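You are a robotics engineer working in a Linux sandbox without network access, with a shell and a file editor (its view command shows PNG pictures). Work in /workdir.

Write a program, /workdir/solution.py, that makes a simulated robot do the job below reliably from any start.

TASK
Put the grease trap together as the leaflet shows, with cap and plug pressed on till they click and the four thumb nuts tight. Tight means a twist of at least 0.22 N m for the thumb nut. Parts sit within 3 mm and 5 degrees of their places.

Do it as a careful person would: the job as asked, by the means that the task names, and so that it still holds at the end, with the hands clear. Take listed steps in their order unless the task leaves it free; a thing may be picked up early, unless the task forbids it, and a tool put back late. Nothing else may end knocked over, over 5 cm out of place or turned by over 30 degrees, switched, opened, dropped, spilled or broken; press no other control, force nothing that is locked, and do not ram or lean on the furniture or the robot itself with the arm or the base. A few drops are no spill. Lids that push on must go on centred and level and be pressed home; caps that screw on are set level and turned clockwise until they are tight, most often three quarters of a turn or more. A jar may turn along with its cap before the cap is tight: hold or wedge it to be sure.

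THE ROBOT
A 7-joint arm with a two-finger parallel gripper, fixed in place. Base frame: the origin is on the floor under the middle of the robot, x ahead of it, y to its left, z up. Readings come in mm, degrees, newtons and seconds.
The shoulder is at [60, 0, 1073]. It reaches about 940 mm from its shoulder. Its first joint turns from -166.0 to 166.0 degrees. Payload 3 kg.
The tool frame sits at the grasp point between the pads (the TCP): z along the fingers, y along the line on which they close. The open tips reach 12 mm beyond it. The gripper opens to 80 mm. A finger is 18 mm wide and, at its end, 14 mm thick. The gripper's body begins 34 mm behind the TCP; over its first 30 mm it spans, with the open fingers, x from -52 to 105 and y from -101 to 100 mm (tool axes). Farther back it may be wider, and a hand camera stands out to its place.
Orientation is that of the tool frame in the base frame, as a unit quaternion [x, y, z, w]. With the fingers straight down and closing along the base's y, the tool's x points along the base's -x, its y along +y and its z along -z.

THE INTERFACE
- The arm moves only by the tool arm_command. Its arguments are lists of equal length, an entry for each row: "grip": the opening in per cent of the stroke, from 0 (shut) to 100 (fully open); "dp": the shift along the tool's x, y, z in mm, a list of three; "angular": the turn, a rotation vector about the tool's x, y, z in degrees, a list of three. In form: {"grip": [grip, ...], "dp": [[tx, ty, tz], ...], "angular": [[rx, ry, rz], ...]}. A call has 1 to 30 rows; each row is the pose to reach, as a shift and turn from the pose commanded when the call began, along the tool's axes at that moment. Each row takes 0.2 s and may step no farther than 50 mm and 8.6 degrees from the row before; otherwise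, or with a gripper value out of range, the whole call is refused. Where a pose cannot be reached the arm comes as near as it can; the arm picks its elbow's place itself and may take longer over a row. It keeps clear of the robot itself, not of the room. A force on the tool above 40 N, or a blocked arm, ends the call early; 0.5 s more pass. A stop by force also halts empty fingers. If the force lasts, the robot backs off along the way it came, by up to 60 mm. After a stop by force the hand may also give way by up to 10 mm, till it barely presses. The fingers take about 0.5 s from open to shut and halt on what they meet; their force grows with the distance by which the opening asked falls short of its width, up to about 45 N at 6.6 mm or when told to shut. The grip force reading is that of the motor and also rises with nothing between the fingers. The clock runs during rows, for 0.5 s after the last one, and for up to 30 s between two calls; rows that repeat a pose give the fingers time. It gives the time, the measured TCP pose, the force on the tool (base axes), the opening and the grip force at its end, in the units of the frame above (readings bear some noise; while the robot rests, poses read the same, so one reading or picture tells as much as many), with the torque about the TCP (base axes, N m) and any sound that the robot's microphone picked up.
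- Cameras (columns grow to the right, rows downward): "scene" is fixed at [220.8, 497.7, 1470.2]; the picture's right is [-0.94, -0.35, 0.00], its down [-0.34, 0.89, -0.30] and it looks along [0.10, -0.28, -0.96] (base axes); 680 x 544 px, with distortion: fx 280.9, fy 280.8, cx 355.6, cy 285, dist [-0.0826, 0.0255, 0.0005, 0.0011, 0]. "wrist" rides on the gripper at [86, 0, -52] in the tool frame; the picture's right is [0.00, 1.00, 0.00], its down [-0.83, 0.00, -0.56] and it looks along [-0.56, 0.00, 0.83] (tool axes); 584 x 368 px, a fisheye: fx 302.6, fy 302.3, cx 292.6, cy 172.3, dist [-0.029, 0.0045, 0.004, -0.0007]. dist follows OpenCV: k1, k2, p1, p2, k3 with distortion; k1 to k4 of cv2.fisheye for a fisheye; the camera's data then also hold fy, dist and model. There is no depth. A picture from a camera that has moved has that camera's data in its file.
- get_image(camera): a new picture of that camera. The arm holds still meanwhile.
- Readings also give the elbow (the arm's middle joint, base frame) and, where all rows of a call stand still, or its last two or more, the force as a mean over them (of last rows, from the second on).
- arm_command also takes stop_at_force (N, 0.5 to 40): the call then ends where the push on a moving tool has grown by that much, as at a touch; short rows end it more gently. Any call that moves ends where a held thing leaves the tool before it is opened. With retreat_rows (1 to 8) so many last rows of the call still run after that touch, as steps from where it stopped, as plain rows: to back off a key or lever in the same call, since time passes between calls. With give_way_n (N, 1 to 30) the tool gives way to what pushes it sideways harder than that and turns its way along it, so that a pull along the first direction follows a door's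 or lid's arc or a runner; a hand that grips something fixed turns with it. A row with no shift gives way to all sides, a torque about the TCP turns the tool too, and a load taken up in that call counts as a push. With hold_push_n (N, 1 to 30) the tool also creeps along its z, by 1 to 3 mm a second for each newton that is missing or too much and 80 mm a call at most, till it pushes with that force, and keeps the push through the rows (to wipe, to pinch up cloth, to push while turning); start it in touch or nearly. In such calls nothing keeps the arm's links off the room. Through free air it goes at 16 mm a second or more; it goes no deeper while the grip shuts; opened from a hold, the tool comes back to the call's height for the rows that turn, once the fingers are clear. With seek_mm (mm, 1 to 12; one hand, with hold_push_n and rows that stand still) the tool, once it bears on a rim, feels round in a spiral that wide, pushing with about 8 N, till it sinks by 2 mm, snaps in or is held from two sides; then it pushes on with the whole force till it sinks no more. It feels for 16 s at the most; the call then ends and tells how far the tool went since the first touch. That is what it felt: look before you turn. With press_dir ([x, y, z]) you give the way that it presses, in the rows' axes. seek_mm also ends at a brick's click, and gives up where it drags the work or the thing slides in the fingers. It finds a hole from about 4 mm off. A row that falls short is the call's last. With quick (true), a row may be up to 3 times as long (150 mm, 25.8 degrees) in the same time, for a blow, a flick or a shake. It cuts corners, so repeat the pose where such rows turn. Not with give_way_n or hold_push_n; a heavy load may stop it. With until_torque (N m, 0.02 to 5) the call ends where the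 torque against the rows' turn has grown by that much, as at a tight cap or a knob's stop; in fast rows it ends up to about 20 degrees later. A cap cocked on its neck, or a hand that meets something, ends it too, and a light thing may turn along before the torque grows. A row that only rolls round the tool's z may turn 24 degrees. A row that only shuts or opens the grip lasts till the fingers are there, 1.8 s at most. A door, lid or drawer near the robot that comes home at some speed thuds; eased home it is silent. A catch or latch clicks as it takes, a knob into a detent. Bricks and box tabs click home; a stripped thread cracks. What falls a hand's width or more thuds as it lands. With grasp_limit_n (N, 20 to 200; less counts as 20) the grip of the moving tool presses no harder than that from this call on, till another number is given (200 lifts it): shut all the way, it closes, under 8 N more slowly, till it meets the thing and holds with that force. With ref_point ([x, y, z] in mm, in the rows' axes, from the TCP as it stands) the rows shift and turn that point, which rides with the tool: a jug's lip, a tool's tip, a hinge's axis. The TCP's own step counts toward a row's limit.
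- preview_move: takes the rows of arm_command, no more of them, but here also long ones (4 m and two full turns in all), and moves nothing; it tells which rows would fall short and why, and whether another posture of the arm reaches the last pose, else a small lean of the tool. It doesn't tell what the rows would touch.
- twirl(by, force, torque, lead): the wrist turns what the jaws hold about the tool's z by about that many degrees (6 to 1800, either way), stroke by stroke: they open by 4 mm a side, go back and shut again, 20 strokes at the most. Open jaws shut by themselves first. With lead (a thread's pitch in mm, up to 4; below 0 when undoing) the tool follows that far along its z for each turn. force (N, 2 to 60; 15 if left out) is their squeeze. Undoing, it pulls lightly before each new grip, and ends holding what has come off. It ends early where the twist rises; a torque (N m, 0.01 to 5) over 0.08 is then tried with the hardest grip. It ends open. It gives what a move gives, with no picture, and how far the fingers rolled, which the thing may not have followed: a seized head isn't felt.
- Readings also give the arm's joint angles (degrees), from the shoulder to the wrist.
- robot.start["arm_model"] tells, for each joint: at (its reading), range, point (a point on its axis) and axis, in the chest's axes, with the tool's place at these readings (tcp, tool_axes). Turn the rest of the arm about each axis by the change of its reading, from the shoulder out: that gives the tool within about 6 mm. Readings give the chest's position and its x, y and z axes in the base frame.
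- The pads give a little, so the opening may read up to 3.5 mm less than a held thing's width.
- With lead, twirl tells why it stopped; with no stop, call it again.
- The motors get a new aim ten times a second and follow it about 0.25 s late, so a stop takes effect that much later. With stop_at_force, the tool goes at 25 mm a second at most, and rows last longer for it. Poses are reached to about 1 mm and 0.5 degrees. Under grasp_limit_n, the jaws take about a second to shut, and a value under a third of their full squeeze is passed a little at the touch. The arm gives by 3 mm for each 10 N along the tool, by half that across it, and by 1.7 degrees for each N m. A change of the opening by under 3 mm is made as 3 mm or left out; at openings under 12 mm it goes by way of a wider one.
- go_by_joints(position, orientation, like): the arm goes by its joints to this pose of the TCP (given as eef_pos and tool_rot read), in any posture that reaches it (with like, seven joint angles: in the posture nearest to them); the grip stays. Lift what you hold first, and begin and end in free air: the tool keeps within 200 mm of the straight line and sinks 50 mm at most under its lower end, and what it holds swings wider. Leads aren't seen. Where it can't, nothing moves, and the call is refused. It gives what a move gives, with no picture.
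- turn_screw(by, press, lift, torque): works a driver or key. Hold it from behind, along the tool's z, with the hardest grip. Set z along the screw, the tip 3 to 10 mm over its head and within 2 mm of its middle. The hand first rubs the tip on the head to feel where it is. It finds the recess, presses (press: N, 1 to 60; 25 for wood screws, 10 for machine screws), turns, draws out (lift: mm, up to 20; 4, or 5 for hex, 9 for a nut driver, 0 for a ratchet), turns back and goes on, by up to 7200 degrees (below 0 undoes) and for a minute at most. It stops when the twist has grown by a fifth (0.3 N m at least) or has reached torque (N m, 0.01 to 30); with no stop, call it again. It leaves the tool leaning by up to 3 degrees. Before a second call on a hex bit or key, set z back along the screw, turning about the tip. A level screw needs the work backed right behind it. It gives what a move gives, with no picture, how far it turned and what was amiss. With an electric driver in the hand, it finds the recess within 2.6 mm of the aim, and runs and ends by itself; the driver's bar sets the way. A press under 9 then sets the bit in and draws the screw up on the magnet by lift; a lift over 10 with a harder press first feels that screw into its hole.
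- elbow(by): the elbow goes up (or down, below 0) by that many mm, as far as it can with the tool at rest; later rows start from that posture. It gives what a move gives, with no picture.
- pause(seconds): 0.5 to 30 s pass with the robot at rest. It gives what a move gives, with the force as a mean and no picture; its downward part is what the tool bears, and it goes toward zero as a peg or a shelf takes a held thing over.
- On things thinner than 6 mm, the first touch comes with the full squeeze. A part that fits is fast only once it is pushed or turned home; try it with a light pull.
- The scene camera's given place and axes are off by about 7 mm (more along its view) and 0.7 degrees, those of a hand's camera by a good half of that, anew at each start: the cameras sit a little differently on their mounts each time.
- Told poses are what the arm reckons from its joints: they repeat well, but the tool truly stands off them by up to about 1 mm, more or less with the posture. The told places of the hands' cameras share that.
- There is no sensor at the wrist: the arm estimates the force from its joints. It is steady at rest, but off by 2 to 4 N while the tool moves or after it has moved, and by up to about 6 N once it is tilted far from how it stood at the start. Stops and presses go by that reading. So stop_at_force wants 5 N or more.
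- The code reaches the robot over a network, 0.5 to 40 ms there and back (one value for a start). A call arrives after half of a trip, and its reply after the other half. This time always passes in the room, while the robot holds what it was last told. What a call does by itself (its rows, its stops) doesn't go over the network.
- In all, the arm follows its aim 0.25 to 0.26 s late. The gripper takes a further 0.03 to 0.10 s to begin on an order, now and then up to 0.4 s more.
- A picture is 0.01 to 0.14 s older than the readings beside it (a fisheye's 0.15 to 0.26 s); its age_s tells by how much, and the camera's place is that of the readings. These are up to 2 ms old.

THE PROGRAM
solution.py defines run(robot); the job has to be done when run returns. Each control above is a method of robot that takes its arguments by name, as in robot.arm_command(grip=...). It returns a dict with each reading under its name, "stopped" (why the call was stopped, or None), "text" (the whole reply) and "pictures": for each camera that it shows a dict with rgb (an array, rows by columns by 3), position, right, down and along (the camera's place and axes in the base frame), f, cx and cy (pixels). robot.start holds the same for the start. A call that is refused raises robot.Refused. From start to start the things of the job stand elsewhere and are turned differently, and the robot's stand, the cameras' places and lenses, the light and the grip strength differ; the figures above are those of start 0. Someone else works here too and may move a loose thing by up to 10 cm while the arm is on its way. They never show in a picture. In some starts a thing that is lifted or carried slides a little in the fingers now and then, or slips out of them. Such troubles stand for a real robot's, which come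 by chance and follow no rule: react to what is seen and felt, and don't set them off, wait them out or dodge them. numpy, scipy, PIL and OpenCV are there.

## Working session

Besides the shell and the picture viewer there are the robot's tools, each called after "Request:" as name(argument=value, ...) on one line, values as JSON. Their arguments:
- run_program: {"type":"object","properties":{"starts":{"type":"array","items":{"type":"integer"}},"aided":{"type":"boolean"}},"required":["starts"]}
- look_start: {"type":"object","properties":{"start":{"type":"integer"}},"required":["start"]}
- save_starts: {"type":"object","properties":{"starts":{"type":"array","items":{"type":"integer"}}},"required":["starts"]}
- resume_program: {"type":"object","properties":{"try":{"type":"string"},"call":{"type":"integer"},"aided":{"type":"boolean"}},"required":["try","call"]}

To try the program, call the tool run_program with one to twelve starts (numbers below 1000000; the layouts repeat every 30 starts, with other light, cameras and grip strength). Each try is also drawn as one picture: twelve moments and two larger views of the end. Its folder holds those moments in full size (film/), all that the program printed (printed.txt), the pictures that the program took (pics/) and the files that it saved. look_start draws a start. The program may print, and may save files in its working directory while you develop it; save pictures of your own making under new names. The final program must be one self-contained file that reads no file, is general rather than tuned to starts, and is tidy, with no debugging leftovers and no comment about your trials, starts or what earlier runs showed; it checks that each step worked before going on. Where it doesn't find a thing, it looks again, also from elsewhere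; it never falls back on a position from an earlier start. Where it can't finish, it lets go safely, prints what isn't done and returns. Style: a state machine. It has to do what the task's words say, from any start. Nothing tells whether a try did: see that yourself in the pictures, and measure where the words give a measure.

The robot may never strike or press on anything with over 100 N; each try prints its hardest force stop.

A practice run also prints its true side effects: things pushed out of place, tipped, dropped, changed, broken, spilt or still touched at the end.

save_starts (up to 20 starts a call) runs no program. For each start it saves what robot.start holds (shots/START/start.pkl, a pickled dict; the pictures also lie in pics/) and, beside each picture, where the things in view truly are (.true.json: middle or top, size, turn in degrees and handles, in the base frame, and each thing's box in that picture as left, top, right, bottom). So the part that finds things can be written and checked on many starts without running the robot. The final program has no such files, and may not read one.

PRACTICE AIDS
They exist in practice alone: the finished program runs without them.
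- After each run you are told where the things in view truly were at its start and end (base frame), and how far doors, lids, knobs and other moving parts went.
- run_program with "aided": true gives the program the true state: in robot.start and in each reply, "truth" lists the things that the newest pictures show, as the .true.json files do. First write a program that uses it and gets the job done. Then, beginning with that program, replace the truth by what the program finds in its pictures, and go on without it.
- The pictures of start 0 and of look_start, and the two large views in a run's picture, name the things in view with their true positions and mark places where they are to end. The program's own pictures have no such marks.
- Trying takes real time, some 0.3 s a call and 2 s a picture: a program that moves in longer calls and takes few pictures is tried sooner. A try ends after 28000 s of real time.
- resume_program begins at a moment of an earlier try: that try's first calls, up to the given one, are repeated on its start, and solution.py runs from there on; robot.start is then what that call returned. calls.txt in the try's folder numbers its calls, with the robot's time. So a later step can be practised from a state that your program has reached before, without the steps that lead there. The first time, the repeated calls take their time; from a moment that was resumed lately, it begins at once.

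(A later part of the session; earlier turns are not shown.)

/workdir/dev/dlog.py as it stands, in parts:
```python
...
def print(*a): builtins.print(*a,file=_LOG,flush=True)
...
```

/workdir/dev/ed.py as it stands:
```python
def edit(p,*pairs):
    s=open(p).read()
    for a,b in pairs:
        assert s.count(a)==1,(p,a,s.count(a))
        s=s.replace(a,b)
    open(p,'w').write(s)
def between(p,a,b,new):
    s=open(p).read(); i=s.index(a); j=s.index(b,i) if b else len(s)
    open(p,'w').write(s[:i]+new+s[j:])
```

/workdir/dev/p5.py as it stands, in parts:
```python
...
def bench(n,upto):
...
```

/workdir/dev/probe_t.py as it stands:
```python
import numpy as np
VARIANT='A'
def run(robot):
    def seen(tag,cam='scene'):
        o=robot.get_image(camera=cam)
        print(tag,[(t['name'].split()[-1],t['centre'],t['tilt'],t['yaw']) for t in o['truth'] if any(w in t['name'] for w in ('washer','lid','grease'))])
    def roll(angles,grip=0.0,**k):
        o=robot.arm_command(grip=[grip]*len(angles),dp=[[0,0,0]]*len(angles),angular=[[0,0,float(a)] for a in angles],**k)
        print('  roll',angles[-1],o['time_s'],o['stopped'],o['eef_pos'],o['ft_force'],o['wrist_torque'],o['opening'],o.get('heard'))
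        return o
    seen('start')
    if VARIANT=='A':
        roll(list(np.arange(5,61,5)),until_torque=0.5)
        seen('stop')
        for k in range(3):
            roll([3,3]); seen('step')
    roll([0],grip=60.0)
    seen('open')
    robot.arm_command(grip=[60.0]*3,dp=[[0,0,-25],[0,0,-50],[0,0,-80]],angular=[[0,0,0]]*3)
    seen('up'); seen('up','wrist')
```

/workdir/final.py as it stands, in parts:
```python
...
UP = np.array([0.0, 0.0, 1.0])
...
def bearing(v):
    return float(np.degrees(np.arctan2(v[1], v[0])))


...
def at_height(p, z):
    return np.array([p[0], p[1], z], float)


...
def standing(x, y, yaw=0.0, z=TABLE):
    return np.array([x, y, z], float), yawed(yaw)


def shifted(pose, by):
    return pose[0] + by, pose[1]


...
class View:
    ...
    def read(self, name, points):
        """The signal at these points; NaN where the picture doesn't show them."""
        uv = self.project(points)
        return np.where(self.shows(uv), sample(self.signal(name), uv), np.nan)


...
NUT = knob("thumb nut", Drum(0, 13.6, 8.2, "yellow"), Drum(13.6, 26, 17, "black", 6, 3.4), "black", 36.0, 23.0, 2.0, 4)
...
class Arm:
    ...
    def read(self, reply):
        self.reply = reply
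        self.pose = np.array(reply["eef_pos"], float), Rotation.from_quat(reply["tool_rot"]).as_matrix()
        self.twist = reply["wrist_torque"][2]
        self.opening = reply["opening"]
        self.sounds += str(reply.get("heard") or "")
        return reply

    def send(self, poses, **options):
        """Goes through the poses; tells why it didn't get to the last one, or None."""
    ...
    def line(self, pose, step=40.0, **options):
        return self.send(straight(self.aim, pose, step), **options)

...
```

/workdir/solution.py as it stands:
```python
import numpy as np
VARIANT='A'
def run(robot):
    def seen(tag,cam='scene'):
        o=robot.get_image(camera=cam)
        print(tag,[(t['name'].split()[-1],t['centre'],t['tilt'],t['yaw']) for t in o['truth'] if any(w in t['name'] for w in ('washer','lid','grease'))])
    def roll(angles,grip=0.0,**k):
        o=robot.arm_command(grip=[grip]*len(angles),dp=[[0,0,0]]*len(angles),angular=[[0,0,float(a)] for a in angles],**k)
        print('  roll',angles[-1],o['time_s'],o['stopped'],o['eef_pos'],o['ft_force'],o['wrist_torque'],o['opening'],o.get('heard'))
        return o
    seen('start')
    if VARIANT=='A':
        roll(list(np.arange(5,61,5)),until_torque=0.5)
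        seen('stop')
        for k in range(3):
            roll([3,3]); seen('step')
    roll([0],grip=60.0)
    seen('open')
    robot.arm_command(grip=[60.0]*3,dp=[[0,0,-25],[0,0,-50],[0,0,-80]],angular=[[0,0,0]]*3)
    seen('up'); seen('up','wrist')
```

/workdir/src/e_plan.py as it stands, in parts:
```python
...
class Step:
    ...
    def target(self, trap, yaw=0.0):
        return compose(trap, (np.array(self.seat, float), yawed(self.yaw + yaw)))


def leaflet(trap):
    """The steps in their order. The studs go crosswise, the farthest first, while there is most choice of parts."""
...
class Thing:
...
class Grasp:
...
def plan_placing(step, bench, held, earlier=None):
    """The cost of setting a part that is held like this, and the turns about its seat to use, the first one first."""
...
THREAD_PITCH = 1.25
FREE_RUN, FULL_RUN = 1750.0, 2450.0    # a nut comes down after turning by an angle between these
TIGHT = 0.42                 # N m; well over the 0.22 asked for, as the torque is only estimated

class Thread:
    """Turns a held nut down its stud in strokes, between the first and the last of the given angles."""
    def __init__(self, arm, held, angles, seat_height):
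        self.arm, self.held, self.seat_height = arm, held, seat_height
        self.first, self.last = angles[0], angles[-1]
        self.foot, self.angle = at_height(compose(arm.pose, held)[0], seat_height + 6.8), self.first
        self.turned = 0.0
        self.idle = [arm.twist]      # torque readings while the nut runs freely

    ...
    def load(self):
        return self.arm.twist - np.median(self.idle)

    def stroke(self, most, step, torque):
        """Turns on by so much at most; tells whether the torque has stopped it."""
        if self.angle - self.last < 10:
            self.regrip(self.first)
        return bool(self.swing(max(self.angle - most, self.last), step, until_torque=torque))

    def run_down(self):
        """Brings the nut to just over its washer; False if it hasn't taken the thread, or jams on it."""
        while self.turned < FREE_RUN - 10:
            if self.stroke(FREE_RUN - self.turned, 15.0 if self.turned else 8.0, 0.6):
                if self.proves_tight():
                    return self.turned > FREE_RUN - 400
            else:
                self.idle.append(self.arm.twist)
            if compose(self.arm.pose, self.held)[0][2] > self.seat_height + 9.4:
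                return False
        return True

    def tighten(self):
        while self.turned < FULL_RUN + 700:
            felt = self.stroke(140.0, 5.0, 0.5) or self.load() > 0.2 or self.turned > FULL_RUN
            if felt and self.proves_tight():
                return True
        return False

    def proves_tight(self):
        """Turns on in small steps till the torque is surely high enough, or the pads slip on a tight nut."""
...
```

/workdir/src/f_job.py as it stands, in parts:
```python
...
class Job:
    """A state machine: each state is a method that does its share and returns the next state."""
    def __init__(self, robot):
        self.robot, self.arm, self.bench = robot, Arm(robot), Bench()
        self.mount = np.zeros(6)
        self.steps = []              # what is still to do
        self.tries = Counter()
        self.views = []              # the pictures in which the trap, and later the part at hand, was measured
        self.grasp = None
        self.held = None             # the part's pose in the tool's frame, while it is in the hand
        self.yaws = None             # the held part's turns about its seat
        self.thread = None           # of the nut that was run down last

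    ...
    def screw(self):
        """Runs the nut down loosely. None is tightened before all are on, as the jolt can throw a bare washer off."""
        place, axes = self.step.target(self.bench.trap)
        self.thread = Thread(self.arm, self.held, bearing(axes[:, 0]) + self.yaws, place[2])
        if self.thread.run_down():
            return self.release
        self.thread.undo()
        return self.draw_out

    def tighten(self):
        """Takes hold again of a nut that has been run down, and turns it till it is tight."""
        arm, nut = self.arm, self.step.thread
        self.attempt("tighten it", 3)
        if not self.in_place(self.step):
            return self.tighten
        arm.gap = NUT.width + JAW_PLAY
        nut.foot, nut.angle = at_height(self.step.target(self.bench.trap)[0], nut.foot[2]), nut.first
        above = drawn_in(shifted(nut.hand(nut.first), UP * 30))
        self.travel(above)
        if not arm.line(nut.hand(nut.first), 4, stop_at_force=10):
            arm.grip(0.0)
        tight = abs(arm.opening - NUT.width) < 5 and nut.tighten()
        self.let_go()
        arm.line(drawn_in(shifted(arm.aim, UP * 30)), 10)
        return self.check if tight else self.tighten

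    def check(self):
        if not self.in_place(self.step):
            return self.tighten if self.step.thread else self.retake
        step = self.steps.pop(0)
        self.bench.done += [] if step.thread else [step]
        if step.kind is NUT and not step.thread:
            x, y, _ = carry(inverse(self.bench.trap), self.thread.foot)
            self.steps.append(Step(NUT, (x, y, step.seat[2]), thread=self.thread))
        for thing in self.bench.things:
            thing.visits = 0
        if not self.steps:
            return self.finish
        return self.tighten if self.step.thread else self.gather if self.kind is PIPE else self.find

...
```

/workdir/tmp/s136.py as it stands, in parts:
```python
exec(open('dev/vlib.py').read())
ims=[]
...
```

Request:
resume_program(try="027_start137", call=548, aided=true)

```text
start 137: the program crashed; ended at 1255 s after 1 calls; force stops 0; side effects: trap nut is still touched; picture: runs/028_start137/film.png
truly, at the start (base frame, mm): grease trap middle [437.0, 478.0, 828.0], turned -46.0 degrees; screen plate middle [772.0, 338.0, 817.0], turned -68.0 degrees; weir plate middle [702.0, 309.0, 817.0], turned -68.0 degrees; scum plate middle [737.0, 323.0, 817.0], turned -68.0 degrees; strainer basket middle [645.0, 173.0, 779.0], turned 33.0 degrees; dip pipe middle [408.0, 260.0, 799.0], turned 160.0 degrees; trap lid middle [75.0, 720.0, 756.0], turned 49.0 degrees; nylon washer middle [359.0, 341.0, 744.0], turned -119.0 degrees; nylon washer middle [564.0, 89.0, 744.0], turned 122.0 degrees; nylon washer middle [338.0, 247.0, 744.0], turned -124.0 degrees; nylon washer middle [588.0, 295.0, 744.0], turned 67.0 degrees; pipe cap middle [507.0, 147.0, 753.0], turned 107.0 degrees; sampling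 plug middle [460.0, 227.0, 752.0], turned 129.0 degrees; thumb nut middle [173.0, 462.0, 753.0], turned 107.0 degrees; thumb nut middle [223.0, 422.0, 753.0], turned 40.0 degrees; thumb nut middle [295.0, 395.0, 753.0], turned -23.0 degrees
truly, at the end (base frame, mm): grease trap middle [437.0, 477.0, 828.0], turned -45.0 degrees; trap lid middle [437.0, 477.0, 909.0], turned -45.0 degrees; nylon washer middle [312.0, 465.0, 902.0], turned -106.0 degrees; nylon washer middle [424.0, 352.0, 902.0], turned 157.0 degrees; nylon washer middle [451.0, 603.0, 901.0], turned -109.0 degrees; nylon washer middle [564.0, 489.0, 901.0], turned -8.0 degrees; sampling plug middle [375.0, 540.0, 903.0], turned 170.0 degrees; thumb nut middle [424.0, 352.0, 920.0], turned -111.0 degrees; thumb nut middle [563.0, 489.0, 920.0], turned -111.0 degrees; thumb nut middle [311.0, 466.0, 920.0], turned -137.0 degrees; thumb nut middle [451.0, 603.0, 919.0], turned -42.0 degrees; grease trap leaflet middle [412.0, 875.0, 873.0], turned -43.0 degrees; plate stand middle [737.0, 323.0, 758.0], turned -68.0 degrees
Traceback (most recent call last):
  File "solution.py", line 11, in run
    seen('start')
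    ~~~~^^^^^^^^^
  File "solution.py", line 6, in seen
    print(tag,o['time_s'],[(t['name'].split()[-1],t['centre'],t['tilt'],t['yaw']) for t in o['truth'] if any(w in t['name'] for w in ('washer','lid','grease'))])
              ~^^^^^^^^^^
KeyError: 'time_s'
```

```bash
cd /workdir && sed -i "s/print(tag,o\['time_s'\],/print(tag,/" dev/probe_t.py && cp dev/probe_t.py solution.py && grep -n "print(tag" solution.py | cut -c1-80
```

```text
6:        print(tag,[(t['name'].split()[-1],t['centre'],t['tilt'],t['yaw']) for 
```

Request:
resume_program(try="027_start137", call=548, aided=true)

```text
start 137: the program ran to its end; ended at 1263 s after 14 calls; force stops 0; side effects: none; picture: runs/029_start137/film.png
truly, at the start (base frame, mm): grease trap middle [437.0, 478.0, 828.0], turned -46.0 degrees; screen plate middle [772.0, 338.0, 817.0], turned -68.0 degrees; weir plate middle [702.0, 309.0, 817.0], turned -68.0 degrees; scum plate middle [737.0, 323.0, 817.0], turned -68.0 degrees; strainer basket middle [645.0, 173.0, 779.0], turned 33.0 degrees; dip pipe middle [408.0, 260.0, 799.0], turned 160.0 degrees; trap lid middle [75.0, 720.0, 756.0], turned 49.0 degrees; nylon washer middle [359.0, 341.0, 744.0], turned -119.0 degrees; nylon washer middle [564.0, 89.0, 744.0], turned 122.0 degrees; nylon washer middle [338.0, 247.0, 744.0], turned -124.0 degrees; nylon washer middle [588.0, 295.0, 744.0], turned 67.0 degrees; pipe cap middle [507.0, 147.0, 753.0], turned 107.0 degrees; sampling plug middle [460.0, 227.0, 752.0], turned 129.0 degrees; thumb nut middle [173.0, 462.0, 753.0], turned 107.0 degrees; thumb nut middle [223.0, 422.0, 753.0], turned 40.0 degrees; thumb nut middle [295.0, 395.0, 753.0], turned -23.0 degrees
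truly, at the end (base frame, mm): grease trap middle [437.0, 477.0, 828.0], turned -45.0 degrees; trap lid middle [437.0, 477.0, 909.0], turned -45.0 degrees; nylon washer middle [312.0, 465.0, 902.0], turned -106.0 degrees; nylon washer middle [433.0, 351.0, 909.0], turned 138.0 degrees; nylon washer middle [451.0, 603.0, 901.0], turned -109.0 degrees; nylon washer middle [564.0, 489.0, 901.0], turned -8.0 degrees; sampling plug middle [375.0, 539.0, 903.0], turned 170.0 degrees; thumb nut middle [424.0, 352.0, 920.0], turned -116.0 degrees; thumb nut middle [563.0, 489.0, 920.0], turned -111.0 degrees; thumb nut middle [311.0, 466.0, 920.0], turned -137.0 degrees; thumb nut middle [451.0, 603.0, 919.0], turned -61.0 degrees; grease trap leaflet middle [412.0, 875.0, 873.0], turned -43.0 degrees
 -45.0), ('washer', [312.0, 465.0, 902.0], 0, -106.0), ('washer', [424.0, 352.0, 902.0], 0, 157.0), ('washer', [451.0, 603.0, 901.0], 0, -109.0), ('washer', [564.0, 489.0, 901.0], 0, -8.0), ('leaflet', [412.0, 875.0, 873.0], 0, -43.0)]
  roll 3 1258.4 None [451.1, 605.1, 928.6] [0.9, -0.5, 0.5] [0.27, 0.21, 0.75] 34.2 None
step [('trap', [437.0, 477.0, 828.0], 0, -45.0), ('lid', [437.0, 477.0, 909.0], 0, -45.0), ('washer', [312.0, 465.0, 902.0], 0, -106.0), ('washer', [424.0, 352.0, 902.0], 0, 157.0), ('washer', [451.0, 603.0, 901.0], 0, -109.0), ('washer', [564.0, 489.0, 901.0], 0, -8.0), ('leaflet', [412.0, 875.0, 873.0], 0, -43.0)]
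  roll 3 1259.4 None [451.1, 605.1, 928.5] [1.1, 0.5, 0.2] [-0.17, -0.15, 0.55] 34.2 None
step [('trap', [437.0, 477.0, 828.0], 0, -46.0), ('lid', [437.0, 477.0, 909.0], 0, -45.0), ('washer', [312.0, 465.0, 902.0], 0, -106.0), ('washer', [424.0, 352.0, 902.0], 0, 157.0), ('washer', [451.0, 603.0, 901.0], 0, -109.0), ('washer', [564.0, 489.0, 901.0], 0, -8.0), ('leaflet', [412.0, 875.0, 873.0], 0, -43.0)]
  roll 3 1260.3 None [451.2, 605.1, 928.5] [0.2, -0.7, 0.0] [-0.14, -0.32, 0.43] 34.6 None
step [('trap', [437.0, 477.0, 828.0], 0, -45.0), ('lid', [437.0, 477.0, 909.0], 0, -45.0), ('washer', [312.0, 465.0, 902.0], 0, -106.0), ('washer', [431.0, 352.0, 909.0], 2, 138.0), ('washer', [451.0, 603.0, 901.0], 0, -109.0), ('washer', [564.0, 489.0, 901.0], 0, -8.0), ('leaflet', [412.0, 875.0, 873.0], 0, -43.0)]
  roll 0 1261.3 None [451.2, 605.0, 928.5] [0.2, -0.4, -0.3] [0.1, 0.04, -0.05] 48.3 None
open [('trap', [437.0, 477.0, 828.0], 0, -45.0), ('lid', [437.0, 477.0, 909.0], 0, -45.0), ('washer', [312.0, 465.0, 902.0], 0, -106.0), ('washer', [433.0, 351.0, 909.0], 1, 139.0), ('washer', [451.0, 603.0, 901.0], 0, -109.0), ('washer', [564.0, 489.0, 901.0], 0, -8.0), ('leaflet', [412.0, 875.0, 873.0], 0, -43.0)]
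up [('trap', [437.0, 477.0, 828.0], 0, -45.0), ('lid', [437.0, 477.0, 909.0], 0, -45.0), ('washer', [312.0, 465.0, 902.0], 0, -106.0), ('washer', [433.0, 351.0, 909.0], 1, 138.0), ('washer', [451.0, 603.0, 901.0], 0, -109.0), ('washer', [564.0, 489.0, 901.0], 0, -8.0), ('leaflet', [412.0, 875.0, 873.0], 0, -43.0)]
up [('trap', [437.0, 477.0, 828.0], 0, -45.0), ('lid', [437.0, 477.0, 909.0], 0, -45.0), ('washer', [312.0, 465.0, 902.0], 0, -106.0), ('washer', [433.0, 351.0, 909.0], 1, 138.0), ('washer', [451.0, 603.0, 901.0], 0, -109.0), ('washer', [564.0, 489.0, 901.0], 0, -8.0), ('leaflet', [412.0, 875.0, 873.0], 0, -43.0)]
```

```bash
cd /workdir && cat runs/029_start137/printed.txt | grep roll; cat > dev/probe_t.py <<'E'
import numpy as np
from scipy.spatial.transform import Rotation
def run(robot):
    S=dict(cmd=0.0)
    R0=Rotation.from_quat(robot.start['tool_rot'])
    def seen(cam='scene'):
        T=robot.get_image(camera=cam)['truth']
        n=[t for t in T if 'nut' in t['name'] and t['centre'][1]>590]
        w=[t for t in T if 'washer' in t['name']]
        return ' '.join(f"N{t['yaw']:.0f}z{t['centre'][2]:.0f}" for t in n)+' W '+' '.join('%.0f,%.0f,%.0f'%tuple(t['centre']) for t in w)
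    def roll(angles,grip=0.0,look=True,**k):
        o=robot.arm_command(grip=[grip]*len(angles),dp=[[0,0,0]]*len(angles),angular=[[0,0,float(a)] for a in angles],**k)
        S['cmd']+=angles[-1]; a=np.degrees((R0.inv()*Rotation.from_quat(o['tool_rot'])).as_rotvec()[2])
        print(f"cmd {S['cmd']:.1f} lag {S['cmd']-a:.2f} Tz {o['wrist_torque'][2]:.2f} o {o['opening']}",'S' if o['stopped'] else '',seen() if look else '')
        return o
    roll([4,8,12,12])
    for k in range(24): roll([1,1])
    roll([0],grip=60.0)
E
cp dev/probe_t.py solution.py
```

```text
  roll 60 1257.4 stopped in row 6: the torque grew by the amount asked; the commanded pose is now the measured one [451.0, 605.0, 928.6] [0.3, -0.7, 0.5] [0.14, 0.02, -0.36] 34.2 None
  roll 3 1258.4 None [451.1, 605.1, 928.6] [0.9, -0.5, 0.5] [0.27, 0.21, 0.75] 34.2 None
  roll 3 1259.4 None [451.1, 605.1, 928.5] [1.1, 0.5, 0.2] [-0.17, -0.15, 0.55] 34.2 None
  roll 3 1260.3 None [451.2, 605.1, 928.5] [0.2, -0.7, 0.0] [-0.14, -0.32, 0.43] 34.6 None
  roll 0 1261.3 None [451.2, 605.0, 928.5] [0.2, -0.4, -0.3] [0.1, 0.04, -0.05] 48.3 None
```

Request:
resume_program(try="027_start137", call=548, aided=true)

```text
start 137: the program ran to its end; ended at 1283 s after 52 calls; force stops 0; side effects: none; picture: runs/030_start137/film.png
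truly, at the start (base frame, mm): grease trap middle [437.0, 478.0, 828.0], turned -46.0 degrees; screen plate middle [772.0, 338.0, 817.0], turned -68.0 degrees; weir plate middle [702.0, 309.0, 817.0], turned -68.0 degrees; scum plate middle [737.0, 323.0, 817.0], turned -68.0 degrees; strainer basket middle [645.0, 173.0, 779.0], turned 33.0 degrees; dip pipe middle [408.0, 260.0, 799.0], turned 160.0 degrees; trap lid middle [75.0, 720.0, 756.0], turned 49.0 degrees; nylon washer middle [359.0, 341.0, 744.0], turned -119.0 degrees; nylon washer middle [564.0, 89.0, 744.0], turned 122.0 degrees; nylon washer middle [338.0, 247.0, 744.0], turned -124.0 degrees; nylon washer middle [588.0, 295.0, 744.0], turned 67.0 degrees; pipe cap middle [507.0, 147.0, 753.0], turned 107.0 degrees; sampling plug middle [460.0, 227.0, 752.0], turned 129.0 degrees; thumb nut middle [173.0, 462.0, 753.0], turned 107.0 degrees; thumb nut middle [223.0, 422.0, 753.0], turned 40.0 degrees; thumb nut middle [295.0, 395.0, 753.0], turned -23.0 degrees
truly, at the end (base frame, mm): grease trap middle [437.0, 477.0, 828.0], turned -45.0 degrees; trap lid middle [437.0, 477.0, 909.0], turned -45.0 degrees; nylon washer middle [312.0, 465.0, 902.0], turned -106.0 degrees; nylon washer middle [434.0, 351.0, 903.0], turned 138.0 degrees; nylon washer middle [451.0, 603.0, 901.0], turned -109.0 degrees; nylon washer middle [564.0, 489.0, 901.0], turned -8.0 degrees; sampling plug middle [375.0, 539.0, 903.0], turned 170.0 degrees; thumb nut middle [424.0, 352.0, 920.0], turned -116.0 degrees; thumb nut middle [563.0, 489.0, 920.0], turned -111.0 degrees; thumb nut middle [311.0, 466.0, 920.0], turned -137.0 degrees; thumb nut middle [451.0, 603.0, 919.0], turned -60.0 degrees; grease trap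 leaflet middle [412.0, 875.0, 873.0], turned -43.0 degrees; plate stand middle [737.0, 323.0, 758.0], turned -68.0 degrees
cmd 12.0 lag 0.31 Tz 0.35 o 34.2  N-45z919 W 312,465,902 424,352,902 451,603,901 564,489,901
cmd 13.0 lag 0.50 Tz 0.43 o 34.2  N-45z919 W 312,465,902 424,352,902 451,603,901 564,489,901
cmd 14.0 lag 0.53 Tz 0.44 o 34.2  N-46z919 W 312,465,902 424,352,902 451,603,901 564,489,901
cmd 15.0 lag 0.23 Tz 0.12 o 34.2  N-47z919 W 312,465,902 424,352,902 451,603,901 564,489,901
cmd 16.0 lag 0.66 Tz 0.50 o 34.2  N-47z919 W 312,465,902 424,352,902 451,603,901 564,489,901
cmd 17.0 lag 0.69 Tz 0.15 o 34.2  N-48z919 W 312,465,902 424,352,902 451,603,901 564,489,901
cmd 18.0 lag 0.72 Tz 0.09 o 34.2  N-49z919 W 312,465,902 424,352,902 451,603,901 564,489,901
cmd 19.0 lag 0.74 Tz 0.46 o 34.2  N-49z919 W 312,465,902 424,352,902 451,603,901 564,489,901
cmd 20.0 lag 0.44 Tz 0.44 o 34.2  N-50z919 W 312,465,902 424,352,902 451,603,901 564,489,901
cmd 21.0 lag 0.63 Tz 0.30 o 34.2  N-51z919 W 312,465,902 424,352,902 451,603,901 564,489,901
cmd 22.0 lag 0.74 Tz 0.57 o 34.2  N-52z919 W 312,465,902 424,352,902 451,603,901 564,489,901
cmd 23.0 lag 0.76 Tz 0.22 o 34.2  N-52z919 W 312,465,902 424,352,902 451,603,901 564,489,901
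cmd 24.0 lag 0.79 Tz 0.39 o 34.2  N-53z919 W 312,465,902 424,352,902 451,603,901 564,489,901
cmd 25.0 lag 0.96 Tz 0.62 o 34.2  N-54z919 W 312,465,902 424,352,902 451,603,901 564,489,901
cmd 26.0 lag 0.68 Tz 0.64 o 34.2  N-55z919 W 312,465,902 424,352,902 451,603,901 564,489,901
cmd 27.0 lag 0.85 Tz 0.64 o 34.2  N-55z919 W 312,465,902 424,352,902 451,603,901 564,489,901
cmd 28.0 lag 0.71 Tz 0.44 o 34.6  N-56z919 W 312,465,902 431,353,909 451,603,901 564,489,901
cmd 29.0 lag 0.97 Tz 0.54 o 34.6  N-57z919 W 312,465,902 433,351,903 451,603,901 564,489,901
cmd 30.0 lag 0.83 Tz 0.46 o 34.6  N-58z919 W 312,465,902 433,351,903 451,603,901 564,489,901
cmd 31.0 lag 0.93 Tz 0.64 o 34.6  N-58z919 W 312,465,902 433,351,903 451,603,901 564,489,901
cmd 32.0 lag 0.85 Tz 0.58 o 34.6  N-59z919 W 312,465,902 433,351,903 451,603,901 564,489,901
cmd 33.0 lag 0.71 Tz 0.46 o 34.6  N-59z919 W 312,465,902 434,351,903 451,603,901 564,489,901
cmd 34.0 lag 0.98 Tz 0.57 o 34.6  N-60z919 W 312,465,902 434,351,903 451,603,901 564,489,901
cmd 35.0 lag 0.64 Tz 0.27 o 34.6  N-60z919 W 312,465,902 434,351,903 451,603,901 564,489,901
cmd 36.0 lag 0.56 Tz 0.39 o 34.6  N-60z919 W 312,465,902 434,351,903 451,603,901 564,489,901
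cmd 36.0 lag -0.42 Tz 0.05 o 47.9  N-60z919 W 312,465,902 434,351,903 451,603,901 564,489,901
```

```bash
cd /workdir && grep -l twirl dev/*.py runs/*/calls.txt 2>/dev/null; for f in $(grep -l twirl runs/*/calls.txt 2>/dev/null); do d=$(dirname $f); echo $d; grep -i -B1 -A3 "twirl\|rolled" $d/printed.txt | cut -c1-260 | head -50; done
```

```text
dev/x5.py
runs/010_start36/calls.txt
runs/013_start36/calls.txt
runs/010_start36
nut0 down: t=336.5 p=[444.7 334.8 940.5] d=[0. 0. 0.] dr=[0. 0. 0.] F=[-3.8  3.7  0.7] M=[-0.05, -0.06, 0.28] open=25.9 gf=35.2 q3=-59.6 mean force: [-3.72, 3.59, 0.78] stops so far: 1, the hardest at 40 N
twirl0: t=358.7 p=[445.2 332.7 938.6] d=[0. 0. 0.] dr=[0. 0. 0.] F=[-1.4  0.3  1.9] M=[-0.11, -0.03, 0.22] open=0.0 gf=0.0 q3=-46.2 mean force: [-1.42, 0.19, 1.82] stops so far: 1, the hardest at 40 N fingers rolled: 140.0 strokes: 2 stopped: the grip shut on 
[([472.0, 363.0, 910.0], [897.0, 923.0], -58.0, 180)]
twirl1: t=360.8 p=[445.2 332.7 938.6] d=[0. 0. 0.] dr=[0. 0. 0.] F=[-1.4  0.3  1.8] M=[-0.1, -0.03, 0.22] open=0.0 gf=0.0 q3=-46.2 mean force: [-1.4, 0.21, 1.81] stops so far: 1, the hardest at 40 N fingers rolled: 0.0 strokes: 0 stopped: the jaws are shut, an
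[([472.0, 363.0, 910.0], [897.0, 923.0], -58.0, 180)]
twirl2: t=362.9 p=[445.2 332.7 938.6] d=[0. 0. 0.] dr=[0. 0. 0.] F=[-1.5  0.2  1.9] M=[-0.09, -0.05, 0.22] open=0.0 gf=0.1 q3=-46.2 mean force: [-1.41, 0.21, 1.82] stops so far: 1, the hardest at 40 N fingers rolled: 0.0 strokes: 0 stopped: the jaws are shut, 
[([472.0, 363.0, 910.0], [897.0, 923.0], -58.0, 180)]
    thumb nut [ 77.48 -59.39 170.  ] [897.0, 923.0] -58.0 180
nut1 grip: t=374.5 p=[450.5 247.2 759.9] d=[-0.5 -0.8 -0.1] dr=[0.   0.   0.02] F=[-0.4  1.4  1.6] M=[-0.14, -0.06, 0.26] open=34.2 gf=36.3 q3=-23.5 mean force: [-0.31, 1.31, 1.49] stops so far: 1, the hardest at 40 N
--
nut1 down: t=384.5 p=[333.3 446.3 933.4] d=[0. 0. 0.] dr=[ 0.05 -0.1  -0.  ] F=[-0.4  2.   1.4] M=[-0.18, -0.12, 0.21] open=34.1 gf=35.3 q3=-35.7 mean force: [-0.38, 1.97, 1.53] stops so far: 1, the hardest at 40 N
twirl0: t=452.5 p=[333.6 447.  931.3] d=[0. 0. 0.] dr=[0. 0. 0.] F=[-0.3  1.6  1.1] M=[-0.2, -0.1, 0.27] open=52.5 gf=0.0 q3=-53.6 mean force: [-0.44, 1.42, 1.23] stops so far: 1, the hardest at 40 N fingers rolled: 1020.0 strokes: 7
[([472.0, 363.0, 910.0], [897.0, 923.0], -58.0, 180), ([334.0, 447.0, 923.0], [910.0, 936.0], -146.0, 0)]
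twirl1: t=518.6 p=[333.4 447.2 928.5] d=[0. 0. 0.] dr=[0. 0. 0.] F=[-0.6  2.1  0.7] M=[-0.17, -0.03, 0.11] open=52.5 gf=0.1 q3=-51.7 mean force: [-0.81, 1.91, 0.5] stops so far: 1, the hardest at 40 N fingers rolled: 900.0 strokes: 6
[([472.0, 363.0, 910.0], [897.0, 923.0], -58.0, 180), ([334.0, 446.0, 920.0], [907.0, 933.0], 34.0, 0)]
twirl2: t=555.0 p=[333.6 447.1 927.7] d=[0. 0. 0.] dr=[0. 0. 0.] F=[-1.4  0.  -0.2] M=[-0.13, -0.18, 0.37] open=52.5 gf=0.1 q3=-16.5 mean force: [-1.48, 0.02, -0.23] stops so far: 1, the hardest at 40 N fingers rolled: 235.0 strokes: 4 stopped: the twist at th
[([472.0, 363.0, 910.0], [897.0, 923.0], -58.0, 180), ([334.0, 446.0, 919.0], [906.0, 932.0], 141.0, 0)]
    thumb nut [ 77.48 -59.39 170.  ] [897.0, 923.0] -58.0 180
    thumb nut [-78.84 -98.08 179.  ] [906.0, 932.0] 141.0 0
runs/013_start36
```

```bash
cd /workdir && for r in runs/027_*; do echo $r; awk '/\] tighten/{f=1; printf "\n  "} f&&/      load /{ if ($6!=22) printf "%s:%s/%s ", $4,$2,$NF}' $r/log.txt | cut -c1-330; echo; done
```

```text
runs/027_start124

  1860:0.06/0.1 1970:-0.07/0.1 2080:0.02/-0.1 2170:-0.01/0.0 2173:0.19/1.3 2176:0.35/1.2 2179:0.55/1.5 2182:0.21/0.9 2185:0.28/0.9 2188:0.10/1.3 2191:0.25/1.6 2194:0.48/1.6 2197:0.36/1.8 2200:0.71/2.0 
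  1890:0.02/0.7 2030:-0.03/0.9 2168:-0.15/0.0 2171:0.28/0.7 2174:0.44/0.9 2177:0.11/1.0 2180:0.45/1.2 2183:0.45/1.1 2186:0.15/0.7 2189:0.20/0.7 2192:0.44/1.0 2195:0.45/0.9 2198:0.14/0.4 2201:0.17/0.5 2204:0.32/0.9 2207:0.31/1.2 2210:0.42/1.5 2213:0.49/1.5 2216:0.43/1.3 
  1890:0.05/0.4 1970:-0.13/0.0 2110:0.03/0.1 2187:-0.34/0.0 2190:0.03/0.9 2193:0.31/1.1 2196:0.42/1.6 2199:0.50/1.8 2202:0.59/1.7 
  1890:0.03/0.8 2030:-0.15/0.4 2170:-0.08/0.3 2188:-0.38/0.0 2191:-0.20/0.3 2194:0.18/0.9 2197:0.26/1.0 2200:0.43/1.2 2203:0.65/1.0 

runs/027_start127

  1890:-0.04/-0.2 2030:0.09/0.1 2170:0.16/0.4 2203:-0.21/0.0 2206:0.54/1.7 2209:0.81/2.2 2212:0.73/2.0 
  1890:-0.08/-0.2 2030:0.05/-0.0 2170:0.21/0.2 2173:0.32/0.5 2176:0.44/0.5 2179:0.45/0.6 2182:0.12/0.9 2185:0.47/0.9 2188:0.55/1.0 2191:0.66/1.0 
  1890:0.07/-0.1 2030:0.03/-0.0 2170:0.38/0.6 2173:0.38/0.5 2176:0.41/0.8 2179:0.56/0.8 
  1890:0.08/-0.2 2030:0.18/-0.2 2170:0.25/0.3 2173:0.38/0.6 2176:0.19/0.5 2179:-0.34/0.3 2182:0.32/0.6 2185:0.54/0.8 2188:0.35/0.8 2191:0.22/0.7 2194:0.68/1.1 2197:0.72/1.1 

runs/027_start130

runs/027_start131

  1890:-0.05/0.2 2030:0.06/0.1 2170:0.02/0.3 2183:-0.37/0.0 2186:0.34/1.5 2189:0.39/1.3 2192:0.42/1.6 2195:0.37/1.7 2198:0.44/1.5 2201:0.25/1.7 2204:0.76/2.1 
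  1890:0.02/-0.1 2030:0.10/0.1 2170:0.33/-0.1 2173:0.38/0.6 2176:0.38/0.7 2179:0.56/0.8 
  1890:0.05/-0.0 2030:0.03/0.1 2168:-0.14/0.0 2171:0.32/0.9 2174:0.12/1.0 2177:-0.17/1.1 2180:-0.14/1.4 2183:0.11/1.4 2198:-0.62/0.0 2201:0.82/2.4 2204:0.92/2.7 2207:0.47/3.0 
  1890:-0.07/1.5 2030:0.03/1.2 2166:-0.06/0.0 2169:-0.02/0.8 2172:0.01/0.8 2175:0.33/1.4 2178:0.47/1.5 2181:0.69/1.6 

runs/027_start132

  1890:0.08/-0.1 2030:0.02/-0.2 2164:-0.06/0.0 2167:0.19/0.9 2170:0.45/1.0 2173:0.50/0.8 2176:0.46/1.2 
  1890:0.06/-0.2 2030:0.09/-0.1 2170:0.34/0.4 2173:0.24/0.6 2176:0.37/0.5 2179:-0.07/0.1 2182:0.28/0.1 2185:0.33/0.9 2188:0.45/0.9 2191:0.44/0.6 2194:0.58/0.9 
  1890:0.07/-0.1 2030:0.08/-0.2 2170:0.01/0.4 2176:-0.42/0.0 2179:0.30/1.5 2182:0.61/1.7 2185:0.54/1.9 
  1890:-0.13/0.7 2030:-0.03/0.6 2170:0.32/1.0 2173:0.33/1.4 2176:0.24/1.4 2179:0.32/1.1 2182:0.29/1.0 2185:0.29/1.5 2188:0.62/1.4 2191:0.34/1.6 2194:0.54/1.7 

runs/027_start134

  1890:0.12/-0.4 2030:0.08/-0.0 2170:0.14/0.2 2180:-0.34/0.0 2183:0.76/1.4 2186:0.59/1.4 2189:0.65/1.5 
  1890:0.05/-0.0 2030:0.02/0.1 2164:-0.20/0.0 2167:0.10/0.8 2170:0.33/0.7 2173:0.39/0.9 2176:0.52/0.9 2179:0.65/0.9 
  1890:0.14/-0.1 2030:0.06/-0.2 2168:-0.28/0.0 2171:0.28/1.0 2174:0.29/1.1 2177:0.36/1.2 2180:0.22/1.1 2183:0.73/1.3 
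  1890:0.02/-0.0 2030:0.06/0.1 2168:-0.34/0.0 2171:0.35/1.3 2174:0.18/1.5 2177:0.22/1.3 2180:0.76/1.4 2183:0.85/1.7 

runs/027_start136

runs/027_start137

  1890:0.09/-0.1 2030:0.00/-0.0 2170:0.07/0.2 2200:-0.28/0.0 2203:0.59/1.9 2206:0.28/1.1 2209:0.57/1.4 
  1890:0.06/-0.1 2030:0.26/0.2 2033:0.27/0.4 2036:0.15/0.3 2039:0.13/0.2 2042:0.03/0.0 2045:-0.02/-0.2 2048:-0.06/-0.2 2051:0.15/-0.0 2054:0.13/0.1 2057:0.03/0.1 2060:-0.06/-0.3 2063:0.26/0.3 2066:0.14/0.2 2069:0.14/0.2 2072:0.09/0.1 2075:-0.06/-0.2 2078:-0.07/-0.0 2081:-0.13/-0.3 2084:0.16/0.3 2087:0.10/0.2 2090:-0.03/-0.3 2093
  1890:0.04/0.4 2030:0.01/0.1 2170:0.23/0.8 2173:0.13/0.8 2176:0.17/0.8 2179:0.50/0.8 2182:0.47/1.2 2185:0.32/1.4 
  1890:0.09/0.5 2030:0.07/0.1 2168:-0.07/0.0 2171:0.41/1.3 2174:0.67/1.4 2177:0.53/1.8 

runs/027_start141

  1890:0.11/-0.1 2030:-0.01/0.1 2170:0.23/0.4 2173:0.46/0.7 2176:0.12/0.8 2179:0.22/0.8 2182:0.61/0.8 2185:0.56/0.8 
  1890:0.17/-0.2 2030:0.02/-0.2 2168:-0.24/0.0 2171:0.46/1.4 2174:0.41/1.5 2177:0.64/1.4 
  1890:-0.04/0.7 2030:-0.02/0.5 2166:-0.21/0.0 2169:0.35/1.5 2172:0.47/1.5 2175:0.56/1.7 
  1890:0.06/1.0 2030:0.07/0.6 2170:0.04/1.2 2180:0.04/0.0 2183:0.36/1.5 2186:0.53/1.8 2189:0.89/2.0 

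runs/027_start142

  1890:0.08/-0.1 2030:-0.09/0.1 2164:0.01/0.0 2167:0.45/0.8 2170:0.34/0.6 2173:0.33/1.0 2176:0.29/0.6 2179:0.22/0.7 2182:0.47/1.1 2185:0.61/1.2 
  1890:-0.12/0.1 2030:0.28/0.1 2033:-0.03/-0.0 2036:-0.08/0.3 2039:-0.07/0.2 2042:0.03/0.1 2045:-0.11/0.1 2170:-0.15/0.0 2173:0.20/1.2 2176:0.41/1.4 2179:0.60/1.4 2182:0.41/1.5 
  1890:0.15/0.7 2030:-0.11/0.4 2170:0.29/1.1 2173:0.22/1.5 2176:0.42/1.7 2179:0.45/1.6 2182:0.38/1.3 2185:0.04/1.0 2188:0.14/1.0 2191:0.17/1.3 2194:0.42/1.5 2197:0.38/1.8 2200:0.55/1.8 
  1890:-0.13/0.7 2030:0.01/0.5 2169:0.07/0.0 2172:0.62/0.8 2175:0.21/0.9 2178:0.59/1.0 

runs/027_start144

  1890:0.16/-0.1 2030:-0.13/-0.2 2170:0.15/0.5 2180:-0.32/0.0 2183:0.30/1.4 2186:0.26/1.1 2189:0.20/1.1 2192:0.27/1.0 2195:0.49/1.4 2198:0.33/1.5 2201:0.62/1.7 
  1890:0.09/0.1 2030:0.06/0.0 2170:0.16/0.5 2209:-0.23/0.0 2212:0.64/1.6 2215:0.57/1.0 2218:0.70/1.2 
  1890:-0.12/0.1 2030:-0.05/0.2 2170:0.12/0.8 2310:0.33/0.9 2313:0.69/1.4 2316:0.57/1.3 2319:0.73/1.3 
  1890:0.04/0.1 2030:-0.07/-0.3 2170:0.24/0.6 2173:0.25/1.0 2176:0.41/0.9 2179:0.39/0.9 2182:0.47/0.9 

runs/027_start149

  1890:0.04/0.1 2030:0.17/0.2 2170:0.17/0.5 2213:0.01/0.0 2216:0.51/2.0 2219:0.72/1.6 2222:0.68/1.6 
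  1890:-0.12/0.1 2030:0.03/0.0 2170:0.11/0.3 2198:-0.48/0.0 2201:0.49/1.9 2204:0.49/1.9 2207:0.32/1.8 
  1890:0.05/0.8 2030:0.06/0.8 2170:0.44/1.5 2173:0.43/2.0 2176:0.32/1.8 2179:0.43/1.8 2182:0.67/1.7 
  1890:-0.09/0.6 2030:0.01/0.5 2160:-0.01/0.0 2163:0.50/1.0 2166:0.38/1.5 2169:0.50/1.5 
```

```bash
cd /workdir && rm -rf tmp/src_027 && cp -r src tmp/src_027 && cat > tmp/e.py <<'E'
exec(open('dev/ed.py').read())
edit('src/e_plan.py',
('''FREE_RUN, FULL_RUN = 1750.0, 2450.0    # a nut comes down after turning by an angle between these
''','''LOOSE_RUN, SNUG_RUN = 1750.0, 2130.0    # degrees turned when a nut is well over its washer, and just on it
FULL_RUN = 2450.0            # by then it has to be down
'''),
('''        self.turned = 0.0
        self.idle''','''        self.turned, self.tight = 0.0, False
        self.idle'''),
('''    def run_down(self):
        """Brings the nut to just over its washer; False if it hasn't taken the thread, or jams on it."""
        while self.turned < FREE_RUN - 10:
            if self.stroke(FREE_RUN - self.turned, 15.0 if self.turned else 8.0, 0.6):
                if self.proves_tight():
                    return self.turned > FREE_RUN - 400
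''','''    def run_down(self, total):
        """Turns the nut till it has gone round by so much; False if it hasn't taken the thread, or jams on it."""
        while self.turned < total - 10:
            if self.stroke(total - self.turned, 15.0 if self.turned else 8.0, 0.6):
                if self.proves_tight():
                    return self.turned > LOOSE_RUN - 400
'''),
('''    def tighten(self):
        while self.turned < FULL_RUN + 700:
            felt = self.stroke(140.0, 5.0, 0.5) or self.load() > 0.2 or self.turned > FULL_RUN
            if felt and self.proves_tight():
                return True
        return False
''','''    def turn_on(self):
        """One round's share: brings a loose nut down on its washer, or turns a snug one tight."""
        if self.turned < SNUG_RUN - 10:
            return self.run_down(SNUG_RUN)
        while not self.tight and self.turned < FULL_RUN + 700:
            felt = self.stroke(140.0, 5.0, 0.5) or self.load() > 0.2 or self.turned > FULL_RUN
            self.tight = felt and self.proves_tight()
        return self.tight
'''))
edit('src/f_job.py',
('''        """Runs the nut down loosely. None is tightened before all are on, as the jolt can throw a bare washer off."""''',
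 '''        """Runs the nut down loosely. None is tightened before all hold their washers, which the strain can throw off."""'''),
('''        if self.thread.run_down():''','''        if self.thread.run_down(LOOSE_RUN):'''),
('''        """Takes hold again of a nut that has been run down, and turns it till it is tight."""
        arm, nut = self.arm, self.step.thread
''','''        """Takes hold again of a nut that has been run down: one round makes all snug, the next makes them tight."""
        arm = self.arm
        nut = self.thread = self.step.thread
'''),
('''        tight = abs(arm.opening - NUT.width) < 5 and nut.tighten()
''','''        turned = abs(arm.opening - NUT.width) < 5 and nut.turn_on()
'''),
('''        return self.check if tight else self.tighten''','''        return self.check if turned else self.tighten'''),
('''        if step.kind is NUT and not step.thread:''','''        if step.kind is NUT and not self.thread.tight:'''),
('''        self.thread = None           # of the nut that was run down last''','''        self.thread = None           # of the nut that was turned last'''))
E
python3 tmp/e.py && sh dev/mk.sh && python3 dev/lint.py; cat > dev/probe_s.py <<'E'

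def run(robot):
    job=Job(robot); d=pickle.load(open('/workdir/runs/027_start137/v092_tighten.pkl','rb')) if False else None
    job.mount=np.array(MOUNT); job.bench.trap=standing(*TRAPP)
    a=job.arm; a.gap=48.0; a.send([a.aim]); a.line(shifted(a.aim,UP*40),10)
    steps=leaflet(job.bench.trap); job.bench.done=steps[:]
    held=Grasp(Thing(NUT,standing(400,0)),0.0).held()
    for k,step in enumerate(steps[-4:]):
        place,axes=step.target(job.bench.trap)
        yaws=plan_placing(step,job.bench,held)[1]
        t=Thread(a,held,bearing(axes[:,0])+yaws,place[2]); t.turned=1750.0 if k else 2170.0
        t.foot=at_height(place,place[2]+6.8-t.turned*1.25/360)
        job.steps.append(Step(NUT,step.seat,thread=t))
    job.steps.append(job.steps.pop(0))
    chk=job.check
    def check():
        T=robot.get_image(camera='scene')['truth']
        builtins.print(job.thread.turned,job.thread.tight,' '.join('%s %.0f,%.0f,%.0f/%.0f'%(t['name'].split()[-1][0],*t['centre'],t['yaw']) for t in T if any(w in t['name'] for w in ('washer','nut','lid'))))
        return chk()
    job.check=check
    job.survey=job.tighten
    job.run()
E
python3 - <<'E'
exec(open('dev/vlib.py').read())
d=pickle.load(open('runs/027_start137/v092_tighten.pkl','rb'))
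s=open('dev/probe_s.py').read().replace("; d=pickle.load(open('/workdir/runs/027_start137/v092_tighten.pkl','rb')) if False else None","")
s=s.replace('MOUNT',repr(d['mount'].tolist())).replace('TRAPP',repr([float(x) for x in (*d['trap'][0][:2],bearing(d['trap'][1][:,0]))]))
open('solution.py','a').write(s)
E
tail -22 solution.py | head -6
```

```text
def run(robot):
    job=Job(robot)
    job.mount=np.array([-1.896559134985673, -3.4479194403098106, 3.9186923145509587, -0.5111284746080007, 0.31811779965010983, -0.040150862893966174]); job.bench.trap=standing(*[437.0344642557472, 479.1846585407646, -44.919598402814785])
    a=job.arm; a.gap=48.0; a.send([a.aim]); a.line(shifted(a.aim,UP*40),10)
    steps=leaflet(job.bench.trap); job.bench.done=steps[:]
```

Request:
resume_program(try="027_start137", call=548, aided=true)

```text
start 137: the program ran to its end; ended at 1507 s after 141 calls; force stops 0; side effects: none; picture: runs/031_start137/film.png
truly, at the start (base frame, mm): grease trap middle [437.0, 478.0, 828.0], turned -46.0 degrees; screen plate middle [772.0, 338.0, 817.0], turned -68.0 degrees; weir plate middle [702.0, 309.0, 817.0], turned -68.0 degrees; scum plate middle [737.0, 323.0, 817.0], turned -68.0 degrees; strainer basket middle [645.0, 173.0, 779.0], turned 33.0 degrees; dip pipe middle [408.0, 260.0, 799.0], turned 160.0 degrees; trap lid middle [75.0, 720.0, 756.0], turned 49.0 degrees; nylon washer middle [359.0, 341.0, 744.0], turned -119.0 degrees; nylon washer middle [564.0, 89.0, 744.0], turned 122.0 degrees; nylon washer middle [338.0, 247.0, 744.0], turned -124.0 degrees; nylon washer middle [588.0, 295.0, 744.0], turned 67.0 degrees; pipe cap middle [507.0, 147.0, 753.0], turned 107.0 degrees; sampling plug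 middle [460.0, 227.0, 752.0], turned 129.0 degrees; thumb nut middle [173.0, 462.0, 753.0], turned 107.0 degrees; thumb nut middle [223.0, 422.0, 753.0], turned 40.0 degrees; thumb nut middle [295.0, 395.0, 753.0], turned -23.0 degrees
truly, at the end (base frame, mm): grease trap middle [437.0, 477.0, 828.0], turned -45.0 degrees; trap lid middle [437.0, 476.0, 908.0], turned -45.0 degrees; nylon washer middle [312.0, 464.0, 901.0], turned -106.0 degrees; nylon washer middle [425.0, 351.0, 901.0], turned 157.0 degrees; nylon washer middle [450.0, 603.0, 901.0], turned -109.0 degrees; nylon washer middle [563.0, 489.0, 901.0], turned -8.0 degrees; sampling plug middle [375.0, 538.0, 903.0], turned 170.0 degrees; thumb nut middle [424.0, 351.0, 919.0], turned -172.0 degrees; thumb nut middle [563.0, 489.0, 919.0], turned 177.0 degrees; thumb nut middle [311.0, 464.0, 919.0], turned 159.0 degrees; thumb nut middle [450.0, 603.0, 919.0], turned -58.0 degrees
2130.0 False l 437,476,909/-45 w 312,464,902/-106 w 424,351,902/157 w 450,603,901/-109 w 564,489,901/-8 n 424,351,919/-131 n 563,489,920/-111 n 311,465,920/-137 n 451,603,919/-42
2130.0 False l 437,476,909/-45 w 312,464,902/-106 w 425,351,902/157 w 450,603,901/-109 w 564,489,901/-8 n 424,351,919/-131 n 563,489,919/-131 n 311,465,920/-137 n 451,603,919/-42
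2130.0 False l 437,476,909/-45 w 312,464,902/-106 w 424,351,902/157 w 450,603,901/-109 w 563,489,901/-8 n 424,351,919/-131 n 563,489,919/-131 n 311,465,919/-157 n 451,603,919/-42
2189.528487384253 True l 437,476,909/-45 w 312,464,902/-106 w 424,351,902/157 w 450,603,901/-109 w 563,489,901/-8 n 424,351,919/-131 n 563,489,919/-131 n 311,465,919/-157 n 451,603,919/-58
2180.083199618867 True l 437,476,908/-45 w 312,464,901/-106 w 425,351,901/157 w 450,603,901/-109 w 563,489,901/-8 n 424,351,919/-172 n 563,489,919/-131 n 311,464,919/-157 n 450,603,919/-58
2201.818122532492 True l 437,476,908/-45 w 312,464,902/-106 w 425,351,901/157 w 450,603,901/-109 w 563,489,901/-8 n 424,351,919/-172 n 563,489,919/177 n 311,464,919/-157 n 450,603,919/-58
2173.993966507853 True l 437,476,908/-45 w 312,464,901/-106 w 425,351,901/157 w 450,603,901/-109 w 563,489,901/-8 n 424,351,919/-172 n 563,489,919/177 n 311,464,919/159 n 450,603,919/-58
SUMMARY 525 r 1507.1 s  left 0
```

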